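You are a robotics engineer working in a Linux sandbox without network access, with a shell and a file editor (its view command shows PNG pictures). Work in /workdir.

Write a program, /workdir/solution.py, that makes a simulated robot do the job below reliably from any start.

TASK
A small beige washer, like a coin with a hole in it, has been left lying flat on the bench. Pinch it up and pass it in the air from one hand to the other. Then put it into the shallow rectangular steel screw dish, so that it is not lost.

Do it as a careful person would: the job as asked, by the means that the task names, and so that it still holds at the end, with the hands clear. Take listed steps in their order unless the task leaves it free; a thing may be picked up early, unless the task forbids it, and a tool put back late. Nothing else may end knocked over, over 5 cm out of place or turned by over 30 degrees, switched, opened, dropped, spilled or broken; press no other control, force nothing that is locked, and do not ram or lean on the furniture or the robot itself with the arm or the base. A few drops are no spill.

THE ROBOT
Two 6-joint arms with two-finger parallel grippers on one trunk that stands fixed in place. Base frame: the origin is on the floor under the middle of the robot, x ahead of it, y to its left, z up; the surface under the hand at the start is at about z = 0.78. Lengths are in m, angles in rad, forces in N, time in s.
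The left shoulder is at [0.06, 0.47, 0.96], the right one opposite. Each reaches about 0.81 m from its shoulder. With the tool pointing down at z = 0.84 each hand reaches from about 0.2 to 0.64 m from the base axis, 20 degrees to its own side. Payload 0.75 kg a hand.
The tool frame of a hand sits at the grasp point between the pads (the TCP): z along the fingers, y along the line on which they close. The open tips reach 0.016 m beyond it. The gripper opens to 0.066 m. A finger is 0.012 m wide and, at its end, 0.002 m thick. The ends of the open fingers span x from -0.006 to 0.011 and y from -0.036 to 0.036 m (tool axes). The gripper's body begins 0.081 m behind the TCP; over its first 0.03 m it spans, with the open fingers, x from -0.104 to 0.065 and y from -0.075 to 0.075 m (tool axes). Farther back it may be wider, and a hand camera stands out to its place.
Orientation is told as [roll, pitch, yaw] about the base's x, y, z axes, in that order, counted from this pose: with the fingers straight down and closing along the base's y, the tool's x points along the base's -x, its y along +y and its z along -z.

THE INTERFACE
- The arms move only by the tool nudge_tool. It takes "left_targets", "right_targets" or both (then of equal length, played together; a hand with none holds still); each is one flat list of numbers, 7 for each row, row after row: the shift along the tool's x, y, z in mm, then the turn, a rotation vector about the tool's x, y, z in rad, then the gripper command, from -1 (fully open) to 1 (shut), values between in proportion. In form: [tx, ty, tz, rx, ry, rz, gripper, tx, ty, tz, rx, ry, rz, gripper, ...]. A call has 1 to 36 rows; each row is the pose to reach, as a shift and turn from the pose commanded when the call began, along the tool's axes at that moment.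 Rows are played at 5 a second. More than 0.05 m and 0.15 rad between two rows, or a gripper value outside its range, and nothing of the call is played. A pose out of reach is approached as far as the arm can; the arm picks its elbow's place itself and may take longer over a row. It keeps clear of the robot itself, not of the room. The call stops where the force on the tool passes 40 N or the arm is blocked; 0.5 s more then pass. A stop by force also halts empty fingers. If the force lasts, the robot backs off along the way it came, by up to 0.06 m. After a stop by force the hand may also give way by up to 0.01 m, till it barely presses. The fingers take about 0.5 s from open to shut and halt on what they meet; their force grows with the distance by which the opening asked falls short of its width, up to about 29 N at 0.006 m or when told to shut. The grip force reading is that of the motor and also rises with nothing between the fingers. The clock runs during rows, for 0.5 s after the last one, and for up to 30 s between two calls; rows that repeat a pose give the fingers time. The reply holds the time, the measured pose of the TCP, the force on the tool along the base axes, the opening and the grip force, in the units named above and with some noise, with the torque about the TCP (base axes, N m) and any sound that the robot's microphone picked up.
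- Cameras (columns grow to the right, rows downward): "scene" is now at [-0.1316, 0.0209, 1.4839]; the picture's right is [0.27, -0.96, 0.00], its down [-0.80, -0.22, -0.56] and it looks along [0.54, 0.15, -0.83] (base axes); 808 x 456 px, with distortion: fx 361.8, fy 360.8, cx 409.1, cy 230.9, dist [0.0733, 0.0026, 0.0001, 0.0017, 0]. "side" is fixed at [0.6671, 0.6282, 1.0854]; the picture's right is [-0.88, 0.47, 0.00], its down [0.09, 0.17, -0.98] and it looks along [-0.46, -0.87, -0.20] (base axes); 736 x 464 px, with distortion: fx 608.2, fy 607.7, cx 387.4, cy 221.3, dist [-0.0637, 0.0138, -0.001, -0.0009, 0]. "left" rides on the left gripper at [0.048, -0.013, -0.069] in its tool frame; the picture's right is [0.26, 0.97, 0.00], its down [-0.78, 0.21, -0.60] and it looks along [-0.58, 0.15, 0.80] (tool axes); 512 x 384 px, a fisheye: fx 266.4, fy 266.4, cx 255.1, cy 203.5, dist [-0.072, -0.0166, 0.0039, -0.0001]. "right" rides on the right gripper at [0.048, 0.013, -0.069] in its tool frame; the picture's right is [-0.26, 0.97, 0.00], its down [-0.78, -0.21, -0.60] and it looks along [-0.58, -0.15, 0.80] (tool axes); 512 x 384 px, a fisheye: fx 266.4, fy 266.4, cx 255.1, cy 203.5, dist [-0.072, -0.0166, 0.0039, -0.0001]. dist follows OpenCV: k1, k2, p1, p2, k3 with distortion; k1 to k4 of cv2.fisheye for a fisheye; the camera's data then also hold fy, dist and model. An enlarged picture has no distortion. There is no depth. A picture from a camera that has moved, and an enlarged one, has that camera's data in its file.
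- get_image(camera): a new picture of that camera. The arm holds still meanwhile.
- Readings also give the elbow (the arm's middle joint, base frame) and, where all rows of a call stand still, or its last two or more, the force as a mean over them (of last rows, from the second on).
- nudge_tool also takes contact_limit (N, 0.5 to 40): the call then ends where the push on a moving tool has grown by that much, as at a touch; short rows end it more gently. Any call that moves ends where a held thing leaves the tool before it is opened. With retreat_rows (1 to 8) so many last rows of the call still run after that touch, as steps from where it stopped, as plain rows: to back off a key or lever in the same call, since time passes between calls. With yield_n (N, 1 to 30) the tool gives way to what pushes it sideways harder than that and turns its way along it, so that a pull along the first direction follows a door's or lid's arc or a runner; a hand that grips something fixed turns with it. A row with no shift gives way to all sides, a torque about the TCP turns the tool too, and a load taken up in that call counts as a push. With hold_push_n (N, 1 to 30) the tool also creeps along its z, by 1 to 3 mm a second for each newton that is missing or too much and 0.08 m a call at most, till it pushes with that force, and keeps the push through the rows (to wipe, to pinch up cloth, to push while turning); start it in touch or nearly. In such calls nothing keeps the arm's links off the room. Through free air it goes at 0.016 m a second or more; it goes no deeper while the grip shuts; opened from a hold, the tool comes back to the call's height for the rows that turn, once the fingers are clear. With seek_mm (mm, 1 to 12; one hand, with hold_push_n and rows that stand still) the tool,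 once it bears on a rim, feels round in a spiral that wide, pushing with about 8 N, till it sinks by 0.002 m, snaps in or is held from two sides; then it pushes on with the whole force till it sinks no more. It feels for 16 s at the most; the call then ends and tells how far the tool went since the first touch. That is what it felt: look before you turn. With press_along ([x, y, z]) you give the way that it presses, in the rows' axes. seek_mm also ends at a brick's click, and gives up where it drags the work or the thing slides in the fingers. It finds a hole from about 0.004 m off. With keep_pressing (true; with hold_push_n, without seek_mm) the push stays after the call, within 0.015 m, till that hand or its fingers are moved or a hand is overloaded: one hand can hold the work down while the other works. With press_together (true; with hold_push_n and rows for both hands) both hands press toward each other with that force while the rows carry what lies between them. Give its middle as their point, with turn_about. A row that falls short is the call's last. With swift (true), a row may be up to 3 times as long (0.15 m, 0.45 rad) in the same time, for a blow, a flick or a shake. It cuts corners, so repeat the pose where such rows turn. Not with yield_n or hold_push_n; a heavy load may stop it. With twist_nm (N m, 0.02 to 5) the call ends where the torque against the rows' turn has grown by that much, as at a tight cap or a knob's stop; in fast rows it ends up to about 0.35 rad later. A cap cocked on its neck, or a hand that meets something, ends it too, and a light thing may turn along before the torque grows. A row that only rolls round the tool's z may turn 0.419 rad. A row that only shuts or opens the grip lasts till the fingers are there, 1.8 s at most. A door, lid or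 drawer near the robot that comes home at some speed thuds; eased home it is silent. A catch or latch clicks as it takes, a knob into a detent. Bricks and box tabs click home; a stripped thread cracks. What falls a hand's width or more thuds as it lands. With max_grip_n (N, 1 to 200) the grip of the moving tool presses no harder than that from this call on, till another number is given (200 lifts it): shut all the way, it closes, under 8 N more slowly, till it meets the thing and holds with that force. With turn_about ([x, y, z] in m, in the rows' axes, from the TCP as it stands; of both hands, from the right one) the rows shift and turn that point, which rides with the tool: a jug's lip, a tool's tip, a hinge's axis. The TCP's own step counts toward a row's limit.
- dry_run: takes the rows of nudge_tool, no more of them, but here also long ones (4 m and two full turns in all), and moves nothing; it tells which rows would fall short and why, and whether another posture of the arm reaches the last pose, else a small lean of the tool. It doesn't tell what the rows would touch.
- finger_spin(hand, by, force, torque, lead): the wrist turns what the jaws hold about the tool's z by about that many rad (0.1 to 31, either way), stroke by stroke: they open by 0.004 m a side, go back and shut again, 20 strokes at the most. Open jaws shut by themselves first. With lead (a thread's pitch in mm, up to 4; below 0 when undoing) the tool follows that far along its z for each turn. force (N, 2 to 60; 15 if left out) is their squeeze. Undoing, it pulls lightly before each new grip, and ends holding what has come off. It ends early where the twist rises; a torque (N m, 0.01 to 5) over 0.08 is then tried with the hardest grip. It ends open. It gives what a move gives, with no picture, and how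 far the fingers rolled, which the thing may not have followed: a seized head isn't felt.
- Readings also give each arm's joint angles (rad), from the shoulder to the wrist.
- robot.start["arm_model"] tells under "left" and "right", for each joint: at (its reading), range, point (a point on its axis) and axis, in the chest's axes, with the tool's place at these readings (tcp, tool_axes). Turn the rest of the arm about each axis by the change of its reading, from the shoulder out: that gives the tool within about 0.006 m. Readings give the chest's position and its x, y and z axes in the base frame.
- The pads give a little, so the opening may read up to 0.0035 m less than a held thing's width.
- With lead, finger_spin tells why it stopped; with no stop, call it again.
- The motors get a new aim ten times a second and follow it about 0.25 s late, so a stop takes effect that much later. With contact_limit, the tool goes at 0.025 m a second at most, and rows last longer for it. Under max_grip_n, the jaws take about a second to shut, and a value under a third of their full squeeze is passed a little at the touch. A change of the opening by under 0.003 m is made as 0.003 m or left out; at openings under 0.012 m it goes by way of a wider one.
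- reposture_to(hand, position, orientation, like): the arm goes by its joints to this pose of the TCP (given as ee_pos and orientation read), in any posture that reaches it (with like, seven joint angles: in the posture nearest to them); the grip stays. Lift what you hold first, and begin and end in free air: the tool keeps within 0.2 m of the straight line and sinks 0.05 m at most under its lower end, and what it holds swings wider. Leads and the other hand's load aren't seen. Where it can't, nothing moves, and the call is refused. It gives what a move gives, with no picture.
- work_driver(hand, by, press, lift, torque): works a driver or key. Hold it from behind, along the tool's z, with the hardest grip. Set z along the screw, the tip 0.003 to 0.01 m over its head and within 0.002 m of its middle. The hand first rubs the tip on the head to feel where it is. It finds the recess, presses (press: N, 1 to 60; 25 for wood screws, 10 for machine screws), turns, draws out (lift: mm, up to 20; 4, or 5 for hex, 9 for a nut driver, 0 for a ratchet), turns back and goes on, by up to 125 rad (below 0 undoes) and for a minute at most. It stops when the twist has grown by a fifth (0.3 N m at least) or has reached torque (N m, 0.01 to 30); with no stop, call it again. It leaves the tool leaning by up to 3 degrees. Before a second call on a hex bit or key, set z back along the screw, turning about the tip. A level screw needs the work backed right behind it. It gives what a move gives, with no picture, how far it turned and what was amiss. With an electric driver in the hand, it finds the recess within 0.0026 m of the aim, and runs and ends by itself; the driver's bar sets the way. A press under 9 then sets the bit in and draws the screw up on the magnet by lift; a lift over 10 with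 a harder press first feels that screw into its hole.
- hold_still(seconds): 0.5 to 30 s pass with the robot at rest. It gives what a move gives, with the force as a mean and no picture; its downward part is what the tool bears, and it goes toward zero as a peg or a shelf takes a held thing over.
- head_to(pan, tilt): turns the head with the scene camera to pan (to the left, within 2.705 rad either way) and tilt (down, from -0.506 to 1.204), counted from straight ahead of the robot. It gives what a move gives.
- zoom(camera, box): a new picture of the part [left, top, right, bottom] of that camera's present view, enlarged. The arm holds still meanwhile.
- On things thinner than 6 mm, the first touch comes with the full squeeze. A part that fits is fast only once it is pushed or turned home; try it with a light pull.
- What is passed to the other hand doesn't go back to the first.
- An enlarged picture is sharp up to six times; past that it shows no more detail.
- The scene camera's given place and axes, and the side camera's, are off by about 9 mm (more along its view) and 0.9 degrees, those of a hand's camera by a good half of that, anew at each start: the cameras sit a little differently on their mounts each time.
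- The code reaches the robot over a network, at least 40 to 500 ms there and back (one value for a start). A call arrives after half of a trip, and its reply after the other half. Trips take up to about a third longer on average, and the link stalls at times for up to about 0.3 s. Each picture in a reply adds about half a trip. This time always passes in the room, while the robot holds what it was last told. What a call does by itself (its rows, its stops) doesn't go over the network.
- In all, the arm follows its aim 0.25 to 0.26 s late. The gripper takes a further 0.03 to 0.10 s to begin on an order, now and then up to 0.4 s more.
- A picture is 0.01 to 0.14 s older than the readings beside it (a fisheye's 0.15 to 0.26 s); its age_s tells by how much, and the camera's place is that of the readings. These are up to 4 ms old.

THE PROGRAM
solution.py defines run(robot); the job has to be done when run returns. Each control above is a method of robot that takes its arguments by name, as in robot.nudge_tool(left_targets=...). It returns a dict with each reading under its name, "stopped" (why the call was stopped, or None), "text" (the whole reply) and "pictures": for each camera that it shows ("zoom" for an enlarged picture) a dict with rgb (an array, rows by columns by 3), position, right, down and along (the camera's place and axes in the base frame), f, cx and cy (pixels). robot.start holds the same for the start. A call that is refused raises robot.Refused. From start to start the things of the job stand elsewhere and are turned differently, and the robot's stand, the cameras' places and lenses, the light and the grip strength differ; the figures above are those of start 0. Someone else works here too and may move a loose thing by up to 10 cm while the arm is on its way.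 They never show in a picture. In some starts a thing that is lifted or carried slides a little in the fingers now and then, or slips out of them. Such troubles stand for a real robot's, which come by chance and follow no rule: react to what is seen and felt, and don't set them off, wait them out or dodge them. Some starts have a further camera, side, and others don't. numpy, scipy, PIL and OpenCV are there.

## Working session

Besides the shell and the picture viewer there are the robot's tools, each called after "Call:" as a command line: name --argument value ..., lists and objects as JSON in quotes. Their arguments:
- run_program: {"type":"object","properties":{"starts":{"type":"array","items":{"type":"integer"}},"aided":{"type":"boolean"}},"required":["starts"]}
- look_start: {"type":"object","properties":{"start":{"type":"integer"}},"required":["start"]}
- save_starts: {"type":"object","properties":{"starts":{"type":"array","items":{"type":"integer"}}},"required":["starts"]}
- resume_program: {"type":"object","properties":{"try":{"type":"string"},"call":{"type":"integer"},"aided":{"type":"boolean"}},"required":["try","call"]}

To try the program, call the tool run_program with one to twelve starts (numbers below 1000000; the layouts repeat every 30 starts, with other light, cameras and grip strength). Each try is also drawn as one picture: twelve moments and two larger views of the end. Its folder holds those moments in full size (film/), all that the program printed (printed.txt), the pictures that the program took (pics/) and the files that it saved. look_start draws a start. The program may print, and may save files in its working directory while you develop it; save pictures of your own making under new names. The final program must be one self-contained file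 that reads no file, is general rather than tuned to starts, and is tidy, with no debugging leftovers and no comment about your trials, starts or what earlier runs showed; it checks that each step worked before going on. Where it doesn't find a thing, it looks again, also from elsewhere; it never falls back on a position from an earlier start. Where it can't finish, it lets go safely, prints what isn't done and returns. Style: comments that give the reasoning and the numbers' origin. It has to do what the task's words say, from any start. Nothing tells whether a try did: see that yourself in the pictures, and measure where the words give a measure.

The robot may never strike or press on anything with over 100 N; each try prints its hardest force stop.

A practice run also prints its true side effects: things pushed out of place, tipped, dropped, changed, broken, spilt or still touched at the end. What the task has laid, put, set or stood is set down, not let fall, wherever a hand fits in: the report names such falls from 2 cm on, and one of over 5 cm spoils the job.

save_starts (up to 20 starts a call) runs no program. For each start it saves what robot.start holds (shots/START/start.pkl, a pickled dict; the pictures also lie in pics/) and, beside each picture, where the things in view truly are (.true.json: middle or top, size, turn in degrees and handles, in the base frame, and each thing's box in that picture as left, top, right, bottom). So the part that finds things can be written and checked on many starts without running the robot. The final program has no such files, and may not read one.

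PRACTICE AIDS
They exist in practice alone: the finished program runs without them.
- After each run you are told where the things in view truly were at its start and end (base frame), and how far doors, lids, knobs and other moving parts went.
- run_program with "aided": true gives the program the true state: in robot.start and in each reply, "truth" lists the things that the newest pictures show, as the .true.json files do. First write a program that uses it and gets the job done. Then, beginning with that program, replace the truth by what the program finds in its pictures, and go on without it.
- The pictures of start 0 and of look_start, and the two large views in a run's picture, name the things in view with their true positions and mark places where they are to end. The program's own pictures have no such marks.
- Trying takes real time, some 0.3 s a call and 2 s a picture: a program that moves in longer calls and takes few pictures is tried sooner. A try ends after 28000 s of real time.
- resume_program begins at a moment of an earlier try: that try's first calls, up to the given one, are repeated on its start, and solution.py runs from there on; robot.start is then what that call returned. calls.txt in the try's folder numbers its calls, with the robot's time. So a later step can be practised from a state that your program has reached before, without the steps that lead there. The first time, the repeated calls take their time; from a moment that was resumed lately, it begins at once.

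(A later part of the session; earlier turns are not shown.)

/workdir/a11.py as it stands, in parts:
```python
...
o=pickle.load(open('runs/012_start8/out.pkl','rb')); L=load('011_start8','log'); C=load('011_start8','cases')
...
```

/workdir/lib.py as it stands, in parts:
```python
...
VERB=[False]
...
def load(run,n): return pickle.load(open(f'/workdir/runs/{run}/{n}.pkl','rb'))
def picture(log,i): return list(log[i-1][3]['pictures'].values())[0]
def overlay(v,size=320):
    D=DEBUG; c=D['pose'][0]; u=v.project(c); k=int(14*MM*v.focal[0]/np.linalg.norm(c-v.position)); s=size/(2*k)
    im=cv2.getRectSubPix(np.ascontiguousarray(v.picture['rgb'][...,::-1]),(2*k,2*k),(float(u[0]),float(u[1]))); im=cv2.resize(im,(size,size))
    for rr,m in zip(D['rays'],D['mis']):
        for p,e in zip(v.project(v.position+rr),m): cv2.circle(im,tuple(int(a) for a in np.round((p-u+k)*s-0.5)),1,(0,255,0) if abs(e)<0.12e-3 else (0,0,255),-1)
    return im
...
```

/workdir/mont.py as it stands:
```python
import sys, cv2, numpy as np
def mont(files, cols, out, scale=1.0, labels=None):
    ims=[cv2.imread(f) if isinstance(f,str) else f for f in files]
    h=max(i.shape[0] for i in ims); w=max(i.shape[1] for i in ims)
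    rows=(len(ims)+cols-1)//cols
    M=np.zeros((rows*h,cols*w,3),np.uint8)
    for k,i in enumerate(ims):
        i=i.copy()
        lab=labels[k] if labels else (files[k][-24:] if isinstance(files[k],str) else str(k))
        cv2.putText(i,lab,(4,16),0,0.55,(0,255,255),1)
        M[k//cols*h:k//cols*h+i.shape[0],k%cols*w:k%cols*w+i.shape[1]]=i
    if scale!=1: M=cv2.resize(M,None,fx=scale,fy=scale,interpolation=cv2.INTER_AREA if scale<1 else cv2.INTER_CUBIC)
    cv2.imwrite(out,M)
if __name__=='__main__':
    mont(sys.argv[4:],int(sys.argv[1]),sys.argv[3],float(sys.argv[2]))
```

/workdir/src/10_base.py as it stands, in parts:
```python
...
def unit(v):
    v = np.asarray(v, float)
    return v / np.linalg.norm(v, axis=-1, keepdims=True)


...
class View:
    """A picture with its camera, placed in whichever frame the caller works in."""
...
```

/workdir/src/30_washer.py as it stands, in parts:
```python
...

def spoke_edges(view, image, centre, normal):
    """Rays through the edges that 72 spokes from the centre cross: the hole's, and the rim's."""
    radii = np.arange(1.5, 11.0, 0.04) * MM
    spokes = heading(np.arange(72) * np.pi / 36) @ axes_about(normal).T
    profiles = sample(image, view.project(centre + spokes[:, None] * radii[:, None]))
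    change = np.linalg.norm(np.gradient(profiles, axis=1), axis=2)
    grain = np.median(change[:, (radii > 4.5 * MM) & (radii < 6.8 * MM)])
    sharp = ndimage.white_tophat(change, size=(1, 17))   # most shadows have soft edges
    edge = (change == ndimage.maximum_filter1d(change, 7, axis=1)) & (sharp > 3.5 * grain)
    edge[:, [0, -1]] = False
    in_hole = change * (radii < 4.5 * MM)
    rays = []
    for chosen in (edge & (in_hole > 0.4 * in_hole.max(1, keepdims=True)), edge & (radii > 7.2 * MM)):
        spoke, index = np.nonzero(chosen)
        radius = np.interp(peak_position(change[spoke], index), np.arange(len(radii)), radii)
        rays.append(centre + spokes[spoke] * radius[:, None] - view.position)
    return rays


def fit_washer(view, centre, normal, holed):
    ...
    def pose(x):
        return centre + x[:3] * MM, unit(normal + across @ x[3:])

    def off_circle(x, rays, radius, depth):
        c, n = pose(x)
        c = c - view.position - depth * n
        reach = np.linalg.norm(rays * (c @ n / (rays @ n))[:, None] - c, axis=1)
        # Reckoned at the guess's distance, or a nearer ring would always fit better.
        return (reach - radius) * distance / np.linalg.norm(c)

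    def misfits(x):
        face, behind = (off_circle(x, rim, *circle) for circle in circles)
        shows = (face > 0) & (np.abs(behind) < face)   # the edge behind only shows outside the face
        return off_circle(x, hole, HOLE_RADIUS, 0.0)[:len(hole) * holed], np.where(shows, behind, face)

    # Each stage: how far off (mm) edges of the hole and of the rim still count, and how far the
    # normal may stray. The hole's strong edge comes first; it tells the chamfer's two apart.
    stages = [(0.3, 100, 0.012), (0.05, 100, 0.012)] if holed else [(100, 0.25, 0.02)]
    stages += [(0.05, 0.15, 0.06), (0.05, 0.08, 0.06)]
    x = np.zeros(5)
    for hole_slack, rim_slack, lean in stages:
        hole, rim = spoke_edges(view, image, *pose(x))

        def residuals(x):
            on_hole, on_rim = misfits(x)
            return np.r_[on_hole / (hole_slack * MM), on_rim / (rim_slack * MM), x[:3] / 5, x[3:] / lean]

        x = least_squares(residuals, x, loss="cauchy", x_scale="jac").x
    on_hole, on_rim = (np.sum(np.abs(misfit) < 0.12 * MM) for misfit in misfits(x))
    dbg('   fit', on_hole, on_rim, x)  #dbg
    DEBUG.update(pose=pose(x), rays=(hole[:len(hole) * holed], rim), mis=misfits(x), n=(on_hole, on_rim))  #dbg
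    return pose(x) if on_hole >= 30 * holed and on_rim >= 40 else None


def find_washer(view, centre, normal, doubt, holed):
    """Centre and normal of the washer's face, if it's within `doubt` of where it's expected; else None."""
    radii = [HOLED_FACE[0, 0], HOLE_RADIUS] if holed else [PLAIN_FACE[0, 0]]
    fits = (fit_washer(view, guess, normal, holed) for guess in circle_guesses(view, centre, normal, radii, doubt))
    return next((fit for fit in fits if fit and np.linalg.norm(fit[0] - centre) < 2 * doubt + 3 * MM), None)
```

View /workdir/v/a.png

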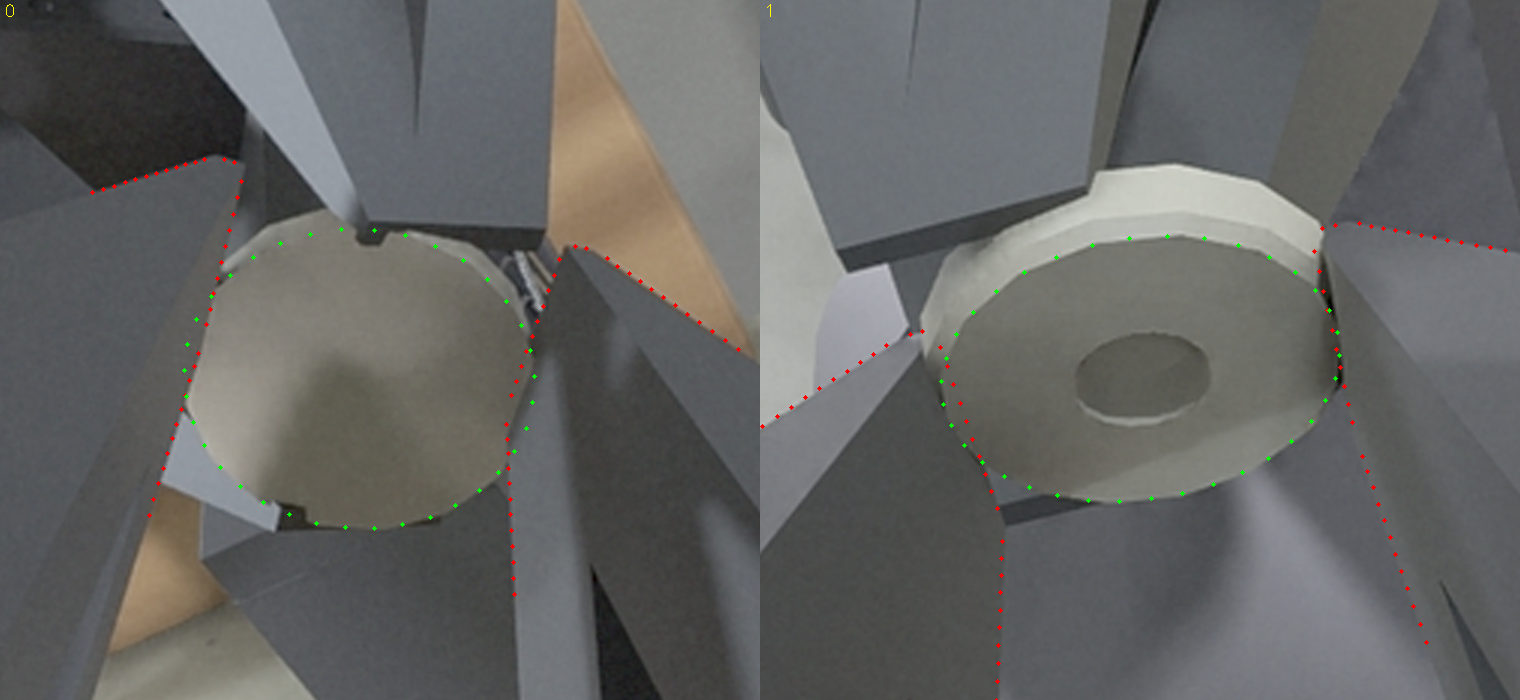

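```bash
cd /workdir && cat >> a11.py <<'E'
ims=[];lab=[]
for idx in range(5):
    p=o[idx][0]; v=View(p,*mounts['left']); VERB[0]=True
    f=find_washer(v,np.array([1.5,0.3,9])*MM,unit([-0.1,0,-1]),6*MM,False); print(idx,f and (f[0]*1e3,np.degrees(f[1])))
    if idx in(0,1,2): ims.append(overlay(v,500)); lab.append(str(idx))
for n,k,a in C:
    if k=='washer' and n in (44,46,48):
        v=View(picture(L,n),a[0],a[1]); f=find_washer(v,*a[2:]); ims.append(overlay(v,500)); lab.append(str(n))
mont(ims,3,'v/a.png',1.0,lab)
E
python3 a11.py | tail -n +7
```

```text
   guess 0.5036676274144849
   fit 0 59 [ 0.8   0.25 -2.41 -0.06 -0.02]
0 (array([1.59, 0.21, 8.32]), array([ -6.61,  -3.49, -56.81]))
   guess 0.4492175111897978
   fit 0 61 [ 0.65 -0.08 -2.   -0.08 -0.02]
1 (array([2.06, 0.19, 8.66]), array([ -6.85,  -4.58, -56.7 ]))
   guess 0.4396749858894464
   fit 0 64 [-0.94  0.61  1.23  0.01  0.02]
2 (array([ 1.16,  0.61, 10.17]), array([ -4.72,   0.75, -57.1 ]))
   guess 0.4246917166284902
   fit 0 58 [-1.69 -0.04  2.06 -0.04  0.01]
3 (array([-0.19, -0.04, 11.06]), array([ -5.12,  -2.02, -57.03]))
   guess 0.39820004850619173
   fit 0 60 [-0.28  0.07  0.94 -0.02  0.07]
4 (array([-1.77, -0.01, 13.62]), array([ -1.5 ,  -1.43, -57.26]))
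   guess 0.5427856831677271
   fit 0 77 [ 0.8  -2.42 -1.7   0.   -0.01]
   guess 0.6300780007986015
   fit 0 57 [-2.21  5.1   2.52  0.06  0.07]
   guess 0.4960510841467137
   fit 0 63 [-0.69  1.91  0.59 -0.01 -0.03]
```

View /workdir/v/a.png

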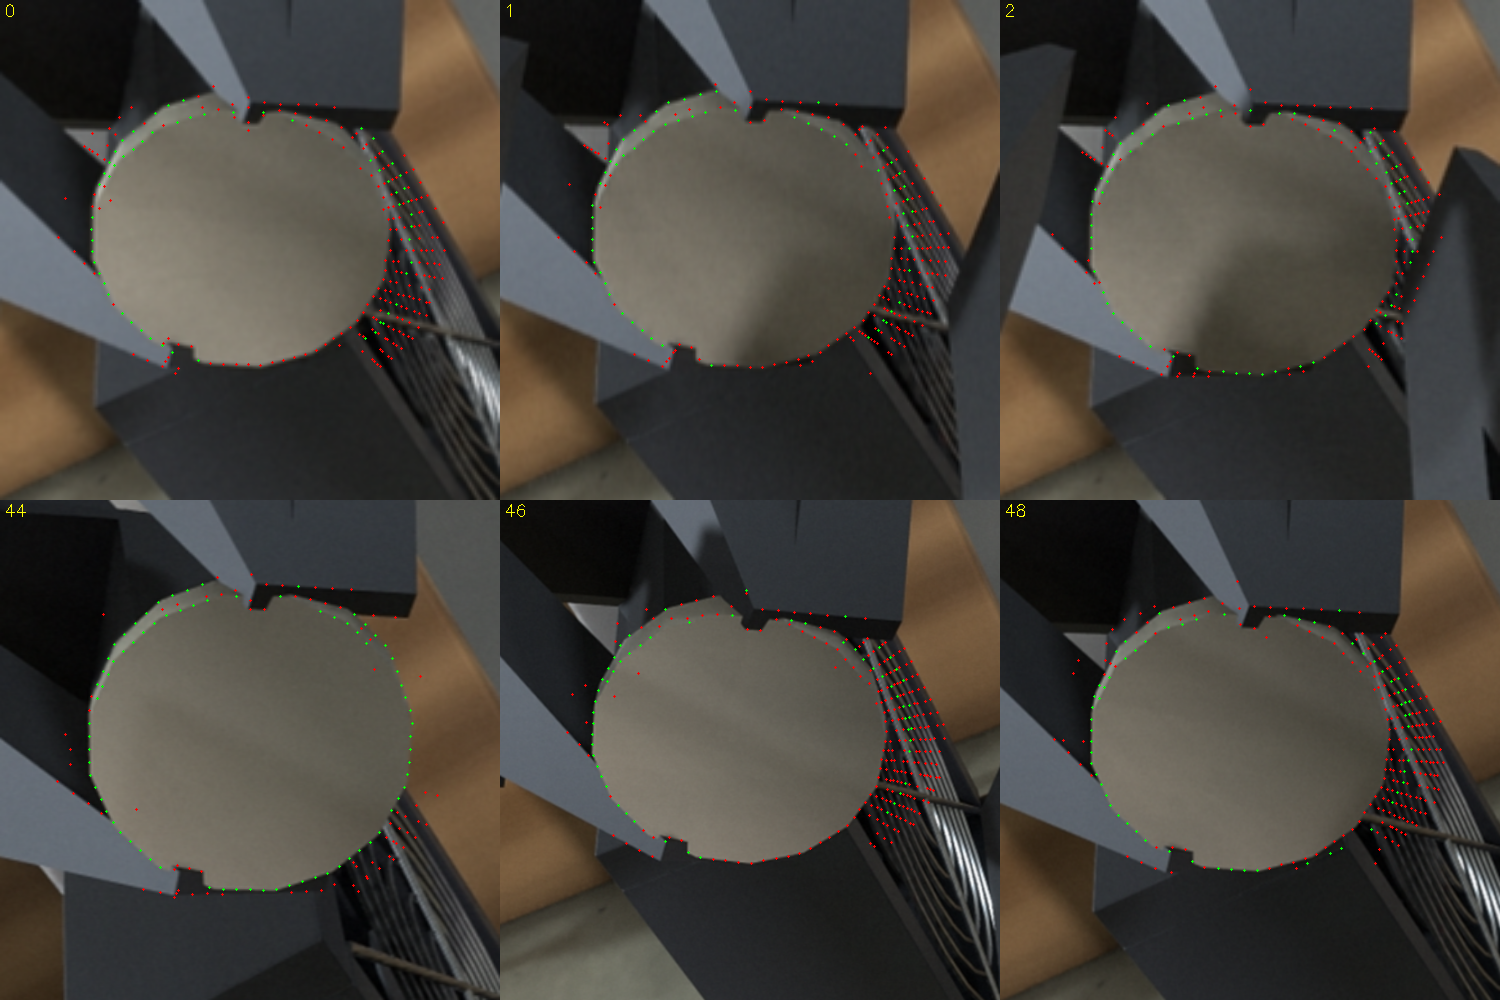

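```bash
cd /workdir && python3 - <<'E'
s=open('src/30_washer.py').read()
s=s.replace('''def spoke_edges(view, image, centre, normal):
    """Rays through the edges that 72 spokes from the centre cross: the hole's, and the rim's."""''','''def spoke_edges(view, image, centre, normal, holed):
    """Rays through the edges that 72 spokes from the centre cross: the hole's, and the rim's."""''')
s=s.replace('''    rays = []
    for chosen in (edge & (in_hole > 0.4 * in_hole.max(1, keepdims=True)), edge & (radii > 7.2 * MM)):
''','''    hole = edge & (in_hole > 0.4 * in_hole.max(1, keepdims=True)) & holed
    # The face is even, so its rim is the first edge on the way out (a chamfer has two);
    # what lies beyond may be anything, such as the wires of the fan's grille.
    rim = edge & (radii > 6.8 * MM)
    rim &= np.cumsum(rim, 1) <= 1 + holed
    rays = []
    for chosen in (hole, rim):
''')
s=s.replace("spoke_edges(view, image, *pose(x))","spoke_edges(view, image, *pose(x), holed)")
s=s.replace("off_circle(x, hole, HOLE_RADIUS, 0.0)[:len(hole) * holed]","off_circle(x, hole, HOLE_RADIUS, 0.0)")
s=s.replace("if holed else [(100, 0.25, 0.02)]","if holed else [(100, 0.5, 0.02), (100, 0.25, 0.03)]")
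s=s.replace("on_rim >= 40 else","on_rim >= 30 else")
s=s.replace("(4.5 * MM) & (radii < 6.8 * MM)","(4.5 * MM) & (radii < 6.8 * MM)")
open('src/30_washer.py','w').write(s)
E
cat > t_fit.py <<'E'
from lib import *
want=sys.argv[1]; first=sys.argv[2] if len(sys.argv)>2 else '010'
for d in sorted(glob.glob('runs/*')):
    run=os.path.basename(d)
    if run<first or not os.path.exists(d+'/cases.pkl'): continue
    L=load(run,'log'); out=[]
    for n,k,a in load(run,'cases'):
        if k=='washer' and (want=='all' or bool(a[-1])==(want=='holed')):
            v=View(picture(L,n),a[0],a[1]); f=find_washer(v,*a[2:])
            s=unit(a[2]-a[0])
            out.append('%d:%s'%(n,'%d/%d d%+.1f l%.1f a%.0f'%(*DEBUG['n'],(f[0]-a[2])@s*1e3,np.linalg.norm(np.cross(f[0]-a[2],s))*1e3,np.degrees(np.arccos(min(1,f[1]@a[3])))) if f else 'NONE%s'%(tuple(int(x) for x in DEBUG['n']),)))
    print(run,' | '.join(out))
E
python3 t_fit.py plain
```

```text
010_start15 46:0/31 d-19.4 l40.2 a19 | 51:NONE(0, 19) | 56:NONE(0, 18)
010_start2 37:0/30 d+2.2 l16.5 a13 | 39:0/34 d+2.1 l0.6 a6 | 41:0/40 d+0.2 l1.2 a3 | 48:0/31 d+0.7 l15.4 a17 | 50:0/32 d+2.6 l0.7 a8 | 52:0/43 d+0.2 l1.0 a1 | 59:0/40 d+0.7 l17.7 a8 | 61:0/36 d+1.8 l0.8 a5 | 63:0/31 d+0.1 l0.7 a8 | 70:0/36 d-0.1 l16.5 a12 | 72:0/39 d+0.6 l1.0 a11 | 74:0/41 d+0.7 l0.3 a1
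010_start7 43:0/53 d-1.5 l17.1 a17 | 45:0/47 d+3.3 l1.8 a1 | 47:0/49 d+1.3 l0.3 a3 | 49:0/40 d+0.8 l0.4 a5 | 51:0/44 d+0.7 l0.3 a5 | 57:0/62 d+0.7 l0.4 a3 | 63:0/53 d+0.2 l0.5 a1 | 68:0/58 d+12.7 l13.7 a2
010_start8 48:0/59 d+4.0 l30.6 a2 | 50:0/65 d+0.2 l0.9 a2 | 52:0/57 d+0.1 l1.1 a1 | 54:0/63 d-0.5 l1.8 a1 | 61:0/55 d+3.8 l29.0 a1 | 63:0/69 d-0.0 l1.8 a0 | 65:0/66 d-0.2 l1.0 a0 | 72:0/64 d+2.8 l30.1 a2 | 74:0/67 d+0.4 l2.0 a1 | 76:0/66 d-0.1 l0.9 a0 | 78:0/63 d-0.9 l3.0 a1 | 80:NONE(0, 13)
011_start13 43:0/54 d-22.0 l11.1 a2 | 45:0/66 d+1.4 l1.2 a5 | 47:0/68 d+11.3 l8.7 a16 | 49:0/59 d+0.5 l5.8 a1 | 51:0/63 d+7.6 l1.9 a9 | 53:0/68 d+0.4 l1.1 a1 | 58:0/55 d+0.5 l0.3 a1 | 61:0/55 d+0.7 l0.1 a1 | 73:0/53 d-0.6 l3.9 a3
011_start15 36:0/64 d-18.9 l43.4 a4 | 38:0/66 d+6.2 l8.6 a7 | 40:0/66 d+0.5 l4.3 a1 | 42:0/66 d+1.1 l1.3 a1 | 44:0/70 d-1.0 l3.2 a0 | 46:0/65 d+0.7 l1.0 a0 | 48:0/69 d+0.0 l0.1 a0 | 53:0/39 d+3.3 l0.1 a5 | 56:0/34 d+4.4 l0.6 a8 | 68:0/64 d-1.2 l5.2 a5
011_start2 37:0/57 d+1.3 l16.6 a2 | 39:0/62 d+1.6 l1.0 a2 | 41:0/61 d+0.5 l0.4 a1 | 43:0/62 d+0.2 l1.0 a0 | 45:0/41 d+4.7 l3.4 a4 | 47:0/45 d+2.8 l4.9 a3 | 49:0/52 d+2.5 l4.1 a3 | 51:0/50 d+2.6 l4.0 a3 | 53:0/60 d+1.7 l4.0 a1 | 55:0/57 d+1.7 l4.8 a1 | 57:0/54 d+3.0 l5.7 a1
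011_start8 38:0/51 d-2.3 l26.0 a4 | 40:0/51 d+2.3 l1.1 a3 | 42:0/59 d+0.8 l1.1 a3 | 44:0/61 d+0.7 l0.4 a0 | 46:0/54 d+0.9 l1.6 a0 | 48:0/61 d+7.8 l0.8 a5
```

```bash
cd /workdir && cat > show.py <<'E'
from lib import *
ims=[];lab=[]
for spec in sys.argv[1:]:
    run,ns=spec.split(':'); ns=[int(n) for n in ns.split(',')]; L=load(run,'log')
    for n,k,a in load(run,'cases'):
        if k=='washer' and n in ns:
            v=View(picture(L,n),a[0],a[1]); f=find_washer(v,*a[2:]); ims.append(overlay(v,380)); lab.append(f"{run[-7:]} {n} {DEBUG['n'][1]} {bool(f)}")
mont(ims,4,'v/a.png',1.0,lab)
E
python3 show.py 010_start2:37,39,63 011_start15:53,56 011_start13:45,47,51
```

```text
(no output)
```

View /workdir/v/a.png

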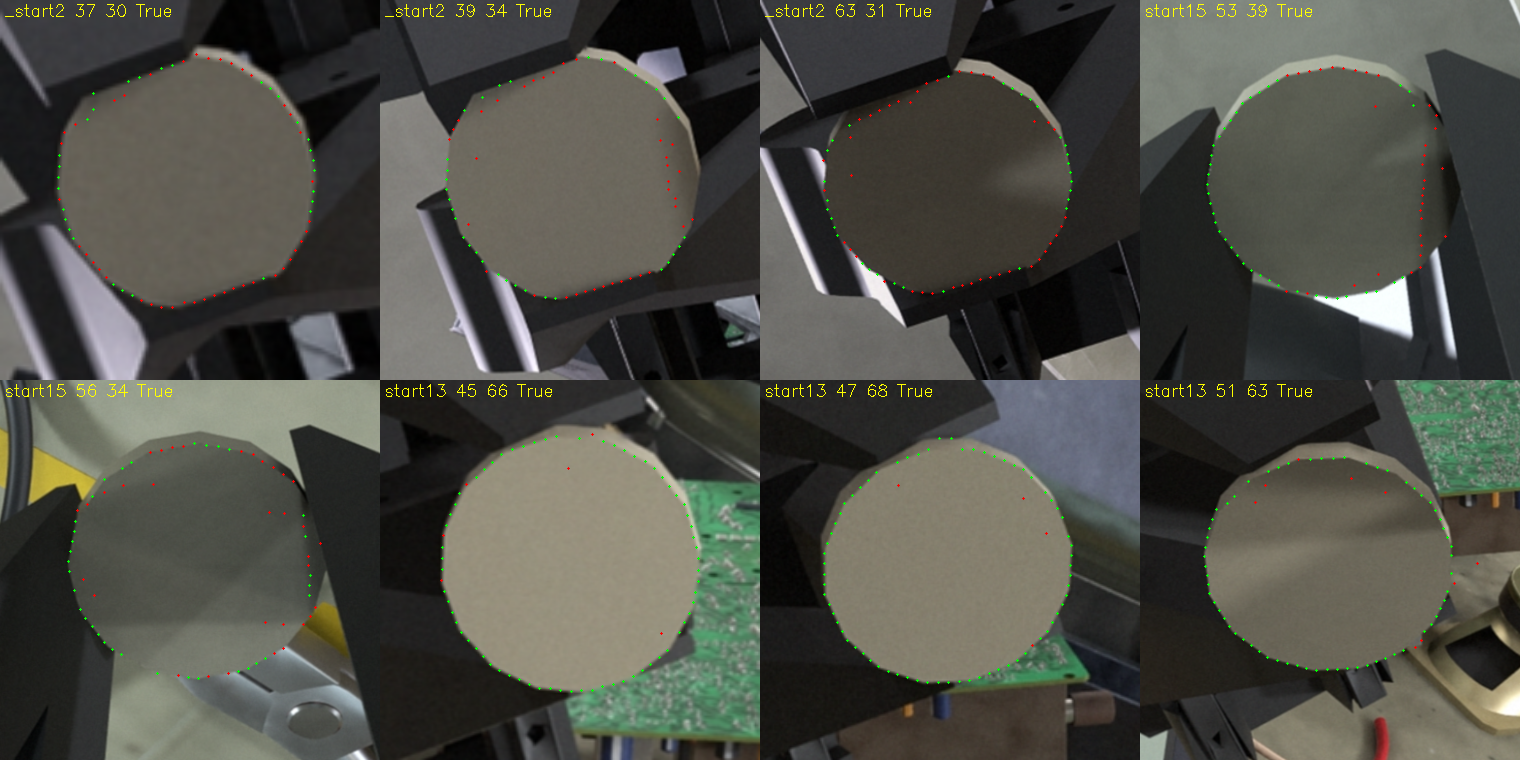

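```bash
cd /workdir && python3 - <<'E'
s=open('src/30_washer.py').read()
s=s.replace('''        hole, rim = spoke_edges(view, image, *pose(x), holed)
''','''        hole, rim = spoke_edges(view, image, *pose(x), holed)
        # Pads that sink into the rim, and their shadows, leave edges inside the true one.
        rim = rim[misfits(x)[1] > -1.2 * rim_slack * MM - 0.05 * MM]
''')
s=s.replace("[(100, 0.5, 0.02), (100, 0.25, 0.03)]","[(100, 1.0, 0.02), (100, 0.3, 0.03), (100, 0.15, 0.04)]")
open('src/30_washer.py','w').write(s)
E
python3 t_fit.py plain; python3 show.py 010_start2:37,39,63 011_start15:53,56 011_start2:45 010_start15:46,51
```

```text
010_start15 46:0/30 d-19.2 l39.9 a2 | 51:NONE(0, 25) | 56:NONE(0, 11)
010_start2 37:0/44 d+1.3 l16.2 a3 | 39:0/40 d+1.9 l0.5 a6 | 41:0/41 d-0.1 l1.2 a0 | 48:0/48 d+0.7 l15.3 a1 | 50:0/43 d+0.5 l1.0 a2 | 52:0/45 d-0.1 l0.9 a2 | 59:0/40 d-0.2 l17.1 a1 | 61:0/45 d+0.9 l0.9 a3 | 63:0/45 d-0.3 l0.7 a1 | 70:0/48 d-0.2 l16.2 a2 | 72:0/45 d+0.1 l1.5 a2 | 74:0/43 d+0.5 l0.3 a2
010_start7 43:0/51 d-1.4 l17.5 a5 | 45:0/45 d+3.2 l1.8 a1 | 47:0/46 d+0.3 l0.7 a3 | 49:0/50 d+0.6 l0.6 a2 | 51:0/47 d-0.0 l0.7 a1 | 57:0/62 d+0.7 l0.4 a3 | 63:0/51 d-0.0 l0.4 a1 | 68:0/58 d+12.0 l13.6 a2
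010_start8 48:0/60 d+4.0 l30.6 a2 | 50:0/67 d+0.2 l0.9 a2 | 52:0/57 d+0.0 l1.1 a1 | 54:0/62 d-0.5 l1.8 a1 | 61:0/55 d+3.7 l29.0 a2 | 63:0/69 d-0.0 l1.8 a1 | 65:0/66 d-0.2 l1.0 a0 | 72:0/65 d+2.7 l30.1 a2 | 74:0/65 d+0.4 l2.0 a1 | 76:0/66 d-0.1 l0.9 a0 | 78:0/64 d-0.9 l3.0 a1 | 80:NONE(0, 5)
011_start13 43:0/53 d-21.9 l11.1 a2 | 45:0/66 d+1.4 l1.2 a5 | 47:0/67 d+11.2 l8.7 a16 | 49:0/59 d+0.4 l5.8 a1 | 51:0/63 d+7.6 l2.0 a9 | 53:0/68 d+0.5 l1.1 a1 | 58:0/55 d+0.2 l0.3 a0 | 61:0/55 d+0.5 l0.1 a1 | 73:0/55 d-0.8 l3.9 a3
011_start15 36:0/63 d-19.0 l43.4 a2 | 38:0/65 d+6.2 l8.6 a7 | 40:0/66 d+0.5 l4.3 a1 | 42:0/64 d+1.0 l1.3 a0 | 44:0/70 d-1.0 l3.2 a0 | 46:0/65 d+0.6 l1.0 a0 | 48:0/69 d+0.0 l0.1 a0 | 53:0/50 d+0.1 l0.3 a1 | 56:0/51 d+0.0 l0.1 a1 | 68:0/64 d-1.2 l5.1 a5
011_start2 37:0/57 d+1.0 l16.6 a2 | 39:0/64 d+1.6 l1.0 a2 | 41:0/62 d+0.5 l0.4 a1 | 43:0/60 d+0.2 l1.0 a0 | 45:0/49 d+0.8 l3.4 a1 | 47:0/50 d+0.1 l4.9 a1 | 49:0/56 d+0.7 l4.1 a0 | 51:0/52 d+1.6 l4.0 a1 | 53:0/62 d+1.5 l4.0 a1 | 55:0/58 d+1.6 l4.8 a1 | 57:0/54 d+3.1 l5.7 a1
011_start8 38:0/52 d-2.4 l26.0 a4 | 40:0/53 d+2.1 l1.1 a3 | 42:0/56 d+0.8 l1.1 a3 | 44:0/60 d+0.6 l0.4 a0 | 46:0/56 d+0.8 l1.6 a0 | 48:0/61 d+7.9 l0.8 a5
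```

View /workdir/v/a.png

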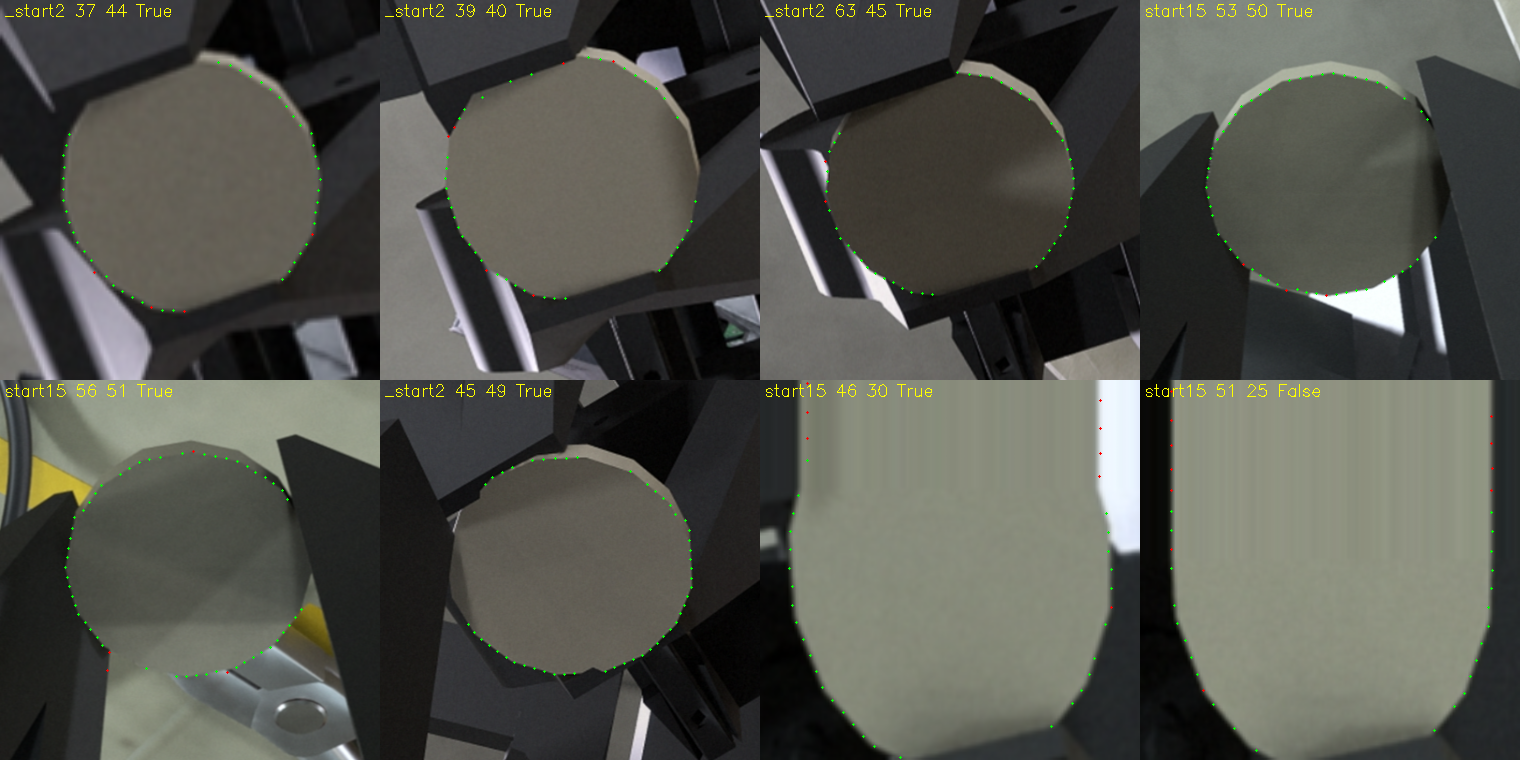

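```bash
cd /workdir && sed -i 's/\[(100, 1.0, 0.02), (100, 0.3, 0.03), (100, 0.15, 0.04)\]/[(100, 2, 0.02), (100, 0.4, 0.03), (100, 0.15, 0.04)]/; s/on_rim >= 30 else/on_rim >= 34 else/' src/30_washer.py && python3 t_fit.py holed 010_start7 | cut -c1-420; python3 t_fit.py plain 011 | cut -c1-300;  grep -v "guess\|  fit\|  move" runs/011_start2/dbg.txt | sed 's/array//g' | cut -c1-160 | sed -n '38,50p'; for s in 13 15; do grep "dish\|down at\|travel\|meeting\|taken" runs/011_start$s/dbg.txt | sed 's/array//g' | cut -c1-150; done
```

```text
010_start7 19:71/89 d+10.4 l34.0 a4 | 21:72/135 d-0.6 l2.2 a0 | 23:72/126 d+0.2 l0.4 a0 | 27:72/105 d+0.6 l0.3 a0 | 29:72/103 d-0.1 l0.5 a1 | 35:72/113 d+0.1 l0.7 a0 | 38:72/112 d-0.8 l0.4 a0 | 40:69/100 d+0.4 l0.2 a0
010_start8 19:71/103 d-9.2 l14.7 a2 | 21:72/112 d-0.0 l1.9 a0 | 23:NONE(5, 2) | 30:71/86 d-1.1 l19.8 a2 | 32:72/133 d+0.6 l1.5 a1 | 34:72/125 d+0.5 l0.8 a0 | 40:70/116 d+0.7 l0.3 a0 | 43:62/89 d-0.2 l0.2 a1 | 45:61/102 d+2.8 l0.3 a1 | 58:57/102 d+0.0 l0.0 a0 | 69:64/103 d+1.2 l2.1 a0
011_start13 19:66/91 d+0.5 l22.1 a4 | 21:69/131 d-0.6 l1.7 a1 | 23:72/134 d+1.2 l0.5 a1 | 28:58/120 d+0.3 l0.6 a1 | 30:72/134 d+0.3 l0.2 a1 | 34:56/123 d+0.3 l0.2 a1 | 37:62/91 d-1.1 l0.1 a10 | 40:61/93 d+0.2 l0.1 a1
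011_start15 19:71/99 d-3.7 l4.9 a2 | 21:72/130 d+0.4 l0.9 a0 | 23:72/122 d+0.5 l0.3 a0 | 28:72/109 d+0.4 l0.2 a0 | 31:72/83 d-0.3 l0.4 a0 | 33:64/88 d+0.1 l0.2 a0
011_start2 19:71/93 d-5.3 l18.9 a2 | 21:72/123 d+0.2 l0.9 a1 | 23:72/121 d+0.2 l0.2 a0 | 29:72/112 d+0.8 l0.2 a0 | 32:71/97 d-0.2 l0.6 a1 | 34:67/92 d-0.1 l0.1 a0
011_start8 19:72/99 d-9.3 l15.6 a2 | 21:72/115 d+0.4 l1.3 a1 | 23:72/119 d+0.6 l1.5 a0 | 29:69/105 d+0.2 l0.3 a0 | 32:69/87 d-0.9 l1.1 a2 | 35:67/88 d+0.4 l0.0 a0
011_start13 43:0/56 d-21.7 l11.1 a2 | 45:0/66 d+1.4 l1.2 a5 | 47:0/67 d+11.2 l8.7 a16 | 49:0/60 d+0.4 l5.8 a1 | 51:0/47 d+9.0 l2.2 a6 | 53:0/68 d+0.4 l1.1 a1 | 58:0/52 d+0.1 l0.3 a0 | 61:0/54 d+0.5 l0.1 a1 | 73:0/54 d-0.4 l3.9 a3
011_start15 36:0/61 d-19.1 l43.4 a2 | 38:0/64 d+6.3 l8.6 a7 | 40:0/66 d+0.5 l4.3 a1 | 42:0/64 d+1.1 l1.3 a1 | 44:0/70 d-1.0 l3.2 a0 | 46:0/65 d+0.6 l1.0 a0 | 48:0/69 d+0.0 l0.1 a0 | 53:0/51 d+1.2 l0.6 a6 | 56:0/51 d-0.0 l0.1 a1 | 68:0/65 d-1.2 l5.2 a5
011_start2 37:0/56 d+1.1 l16.6 a2 | 39:0/64 d+1.6 l1.0 a2 | 41:0/61 d+0.5 l0.4 a1 | 43:0/62 d+0.2 l1.0 a0 | 45:0/50 d+1.0 l3.4 a0 | 47:0/49 d+0.1 l4.9 a1 | 49:0/58 d+0.7 l4.1 a0 | 51:0/53 d+1.6 l4.0 a1 | 53:0/59 d+1.5 l4.1 a1 | 55:0/59 d+1.6 l4.8 a1 | 57:0/54 d+3.1 l5.7 a1
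011_start8 38:0/50 d-2.4 l26.0 a4 | 40:0/52 d+2.2 l1.1 a4 | 42:0/56 d+0.8 l1.1 a2 | 44:0/59 d+0.5 l0.4 a0 | 46:0/54 d+0.8 l1.6 a0 | 48:0/61 d+7.8 l0.8 a5
[57]    seen (([-2.854, -9.116, 13.384]), ([ 26.261,  -6.023, -50.566]), ([3.169, 2.471, 4.696]))
[57] meeting miss [-5.35 -9.12  4.88]
[58] STOP None [-0.26  0.01  0.01 -0.99 -0.01  0.02]
[59] SETBACK the right arm can't reach where it has to go
[59]    meeting (2.16, 0.27, 0.33, 0.08000000000000004, -1)
[59]   travel right [] ends 8.733 0 [ 0.73  -0.336  1.784  0.001  1.695  0.729]
[59] SETBACK there is no clear way for the right arm
[59]    meeting (2.16, 0.27, 0.33, 0.08000000000000004, -1)
[59]   travel right [] ends 8.733 0 [ 0.73  -0.336  1.784  0.001  1.695  0.729]
[59] SETBACK there is no clear way for the right arm
[59]    meeting (2.16, 0.27, 0.33, 0.08000000000000004, -1)
[59]   travel right [] ends 8.733 0 [ 0.73  -0.336  1.784  0.001  1.695  0.729]
[59] SETBACK there is no clear way for the right arm
[5]   travel right [0.3, 0.2, 0.3, 0.4, 0.6] ends 0 0.05832 [0.955 0.527 1.042 0.001 1.573 0.954]
[10]   travel right [0.0, 0.1, 0.2, 0.3, 0.5] ends 0 0 [ 0.73  -0.336  1.783  0.001  1.695  0.729]
[11]   travel left [0.0, 0.1, 0.2, 0.3, 0.5] ends 0 0 [0.955 0.526 1.044 0.001 1.572 0.954]
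[17]   travel left [0.0, 0.1, 0.2, 0.3, 0.5] ends 0 0 [ 1.126  0.605  1.277 -0.143  0.934 -2.736]
[37]    meeting (2.6683101074026814, 0.27, 0.38, 0.16000000000000006, 1)
[37]   travel left [7.0, 5.8, 5.9, 6.1, 6.2] ends 5.063 0 [0.464 0.162 2.41  2.453 1.395 1.189]
[41]   travel right [0.5, 0.6, 0.7, 0.9, 1.0] ends 0 0.5353 [0.799 0.576 1.458 2.002 0.876 0.163]
[51] meeting miss [-2.29 -2.63  4.52]
[53] meeting miss [ 0.25 -0.81 -0.03]
[54] taken 0.0162 0.0162
[56]   travel left [0.0, 0.1, 0.2, 0.3, 0.5] ends 0 0 [ 0.621 -0.309  1.768  0.142  1.734  0.612]
[58]   travel right [0.0, 0.1, 0.2, 0.4, 0.5] ends 0.0263 0 [ 0.966  0.688  1.14  -0.125  0.801  0.244]
[60] dish 0.7458 [435.98  52.45 798.  ] 88
[63] dish2 0.5605 [ 3.  -4.5  0. ] 0.5388 [ 3.  -4.5  0. ]
[69] dish2 0.462 [ 0.  -1.5  0. ] 0.4673 [ 0.  -1.5  0. ]
[69] down at [0.13 6.8  0.81] -34.89
[72] dish2 0.6526 [-3.  6.  0.] 0.6543 [-3.  6.  0.]
[73] in dish (([0.831, 3.964, 4.444]), -34.30801932502196)
[73]   travel right [0.5, 0.1, 0.2, 0.3, 0.5] ends 0 0 [ 0.73  -0.336  1.783  0.001  1.695  0.729]
[5]   travel right [0.0, 0.1, 0.2, 0.3, 0.5] ends 0 0 [0.955 0.526 1.044 0.001 1.572 0.954]
[10]   travel right [0.0, 0.1, 0.2, 0.3, 0.5] ends 0 0 [ 0.73  -0.336  1.784  0.001  1.695  0.729]
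[11]   travel left [0.0, 0.1, 0.2, 0.3, 0.5] ends 0 0 [0.955 0.527 1.043 0.001 1.572 0.954]
[17]   travel left [0.0, 0.1, 0.2, 0.3, 0.5] ends 0 0 [ 1.107  0.639  1.149 -0.017  1.094  0.065]
[31]    meeting (1.6525284341644142, 0.18, 0.33, 0.12000000000000002, -1)
[31]   travel left [0.0, 0.1, 0.2, 0.3, 0.5] ends 0 0 [ 0.532  0.174  2.36   2.04   1.043 -0.256]
[34]   travel right [0.3, 0.4, 0.5, 0.6, 0.8] ends 0 0.2803 [0.864 0.544 1.917 2.31  1.071 1.269]
[44] meeting miss [ 1.66 -0.37 -1.78]
[46] meeting miss [-1.59 -0.06 -0.46]
[48] meeting miss [ 0.28 -1.25 -0.25]
[49] taken 0.0162 0.0165
[51]   travel left [0.0, 0.1, 0.2, 0.3, 0.5] ends 0 0 [ 0.735 -0.314  1.765 -0.005  1.724  0.726]
[53]   travel right [0.0, 0.1, 0.2, 0.3, 0.5] ends 0 0 [ 0.826  0.698  1.019 -0.007  1.251  0.041]
[55] dish 0.7771 [429.68 -47.28 798.  ] 86
[58] dish2 0.4663 [ 6. -6.  0.] 0.4628 [ 6. -6.  0.]
[64] dish2 0.3702 [ 3.  -1.5  0. ] 0.3775 [ 3.  -1.5  0. ]
[64] down at [-11.19   6.7   -0.05] -23.17
[67] dish2 0.5806 [-7.5  4.5  0. ] 0.5851 [-7.5  4.5  0. ]
[68] in dish (([-7.326,  6.017,  3.681]), -26.90782771715828)
[68]   travel right [0.0, 0.1, 0.2, 0.3, 0.5] ends 0 0 [ 0.73  -0.336  1.784  0.001  1.695  0.729]
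```

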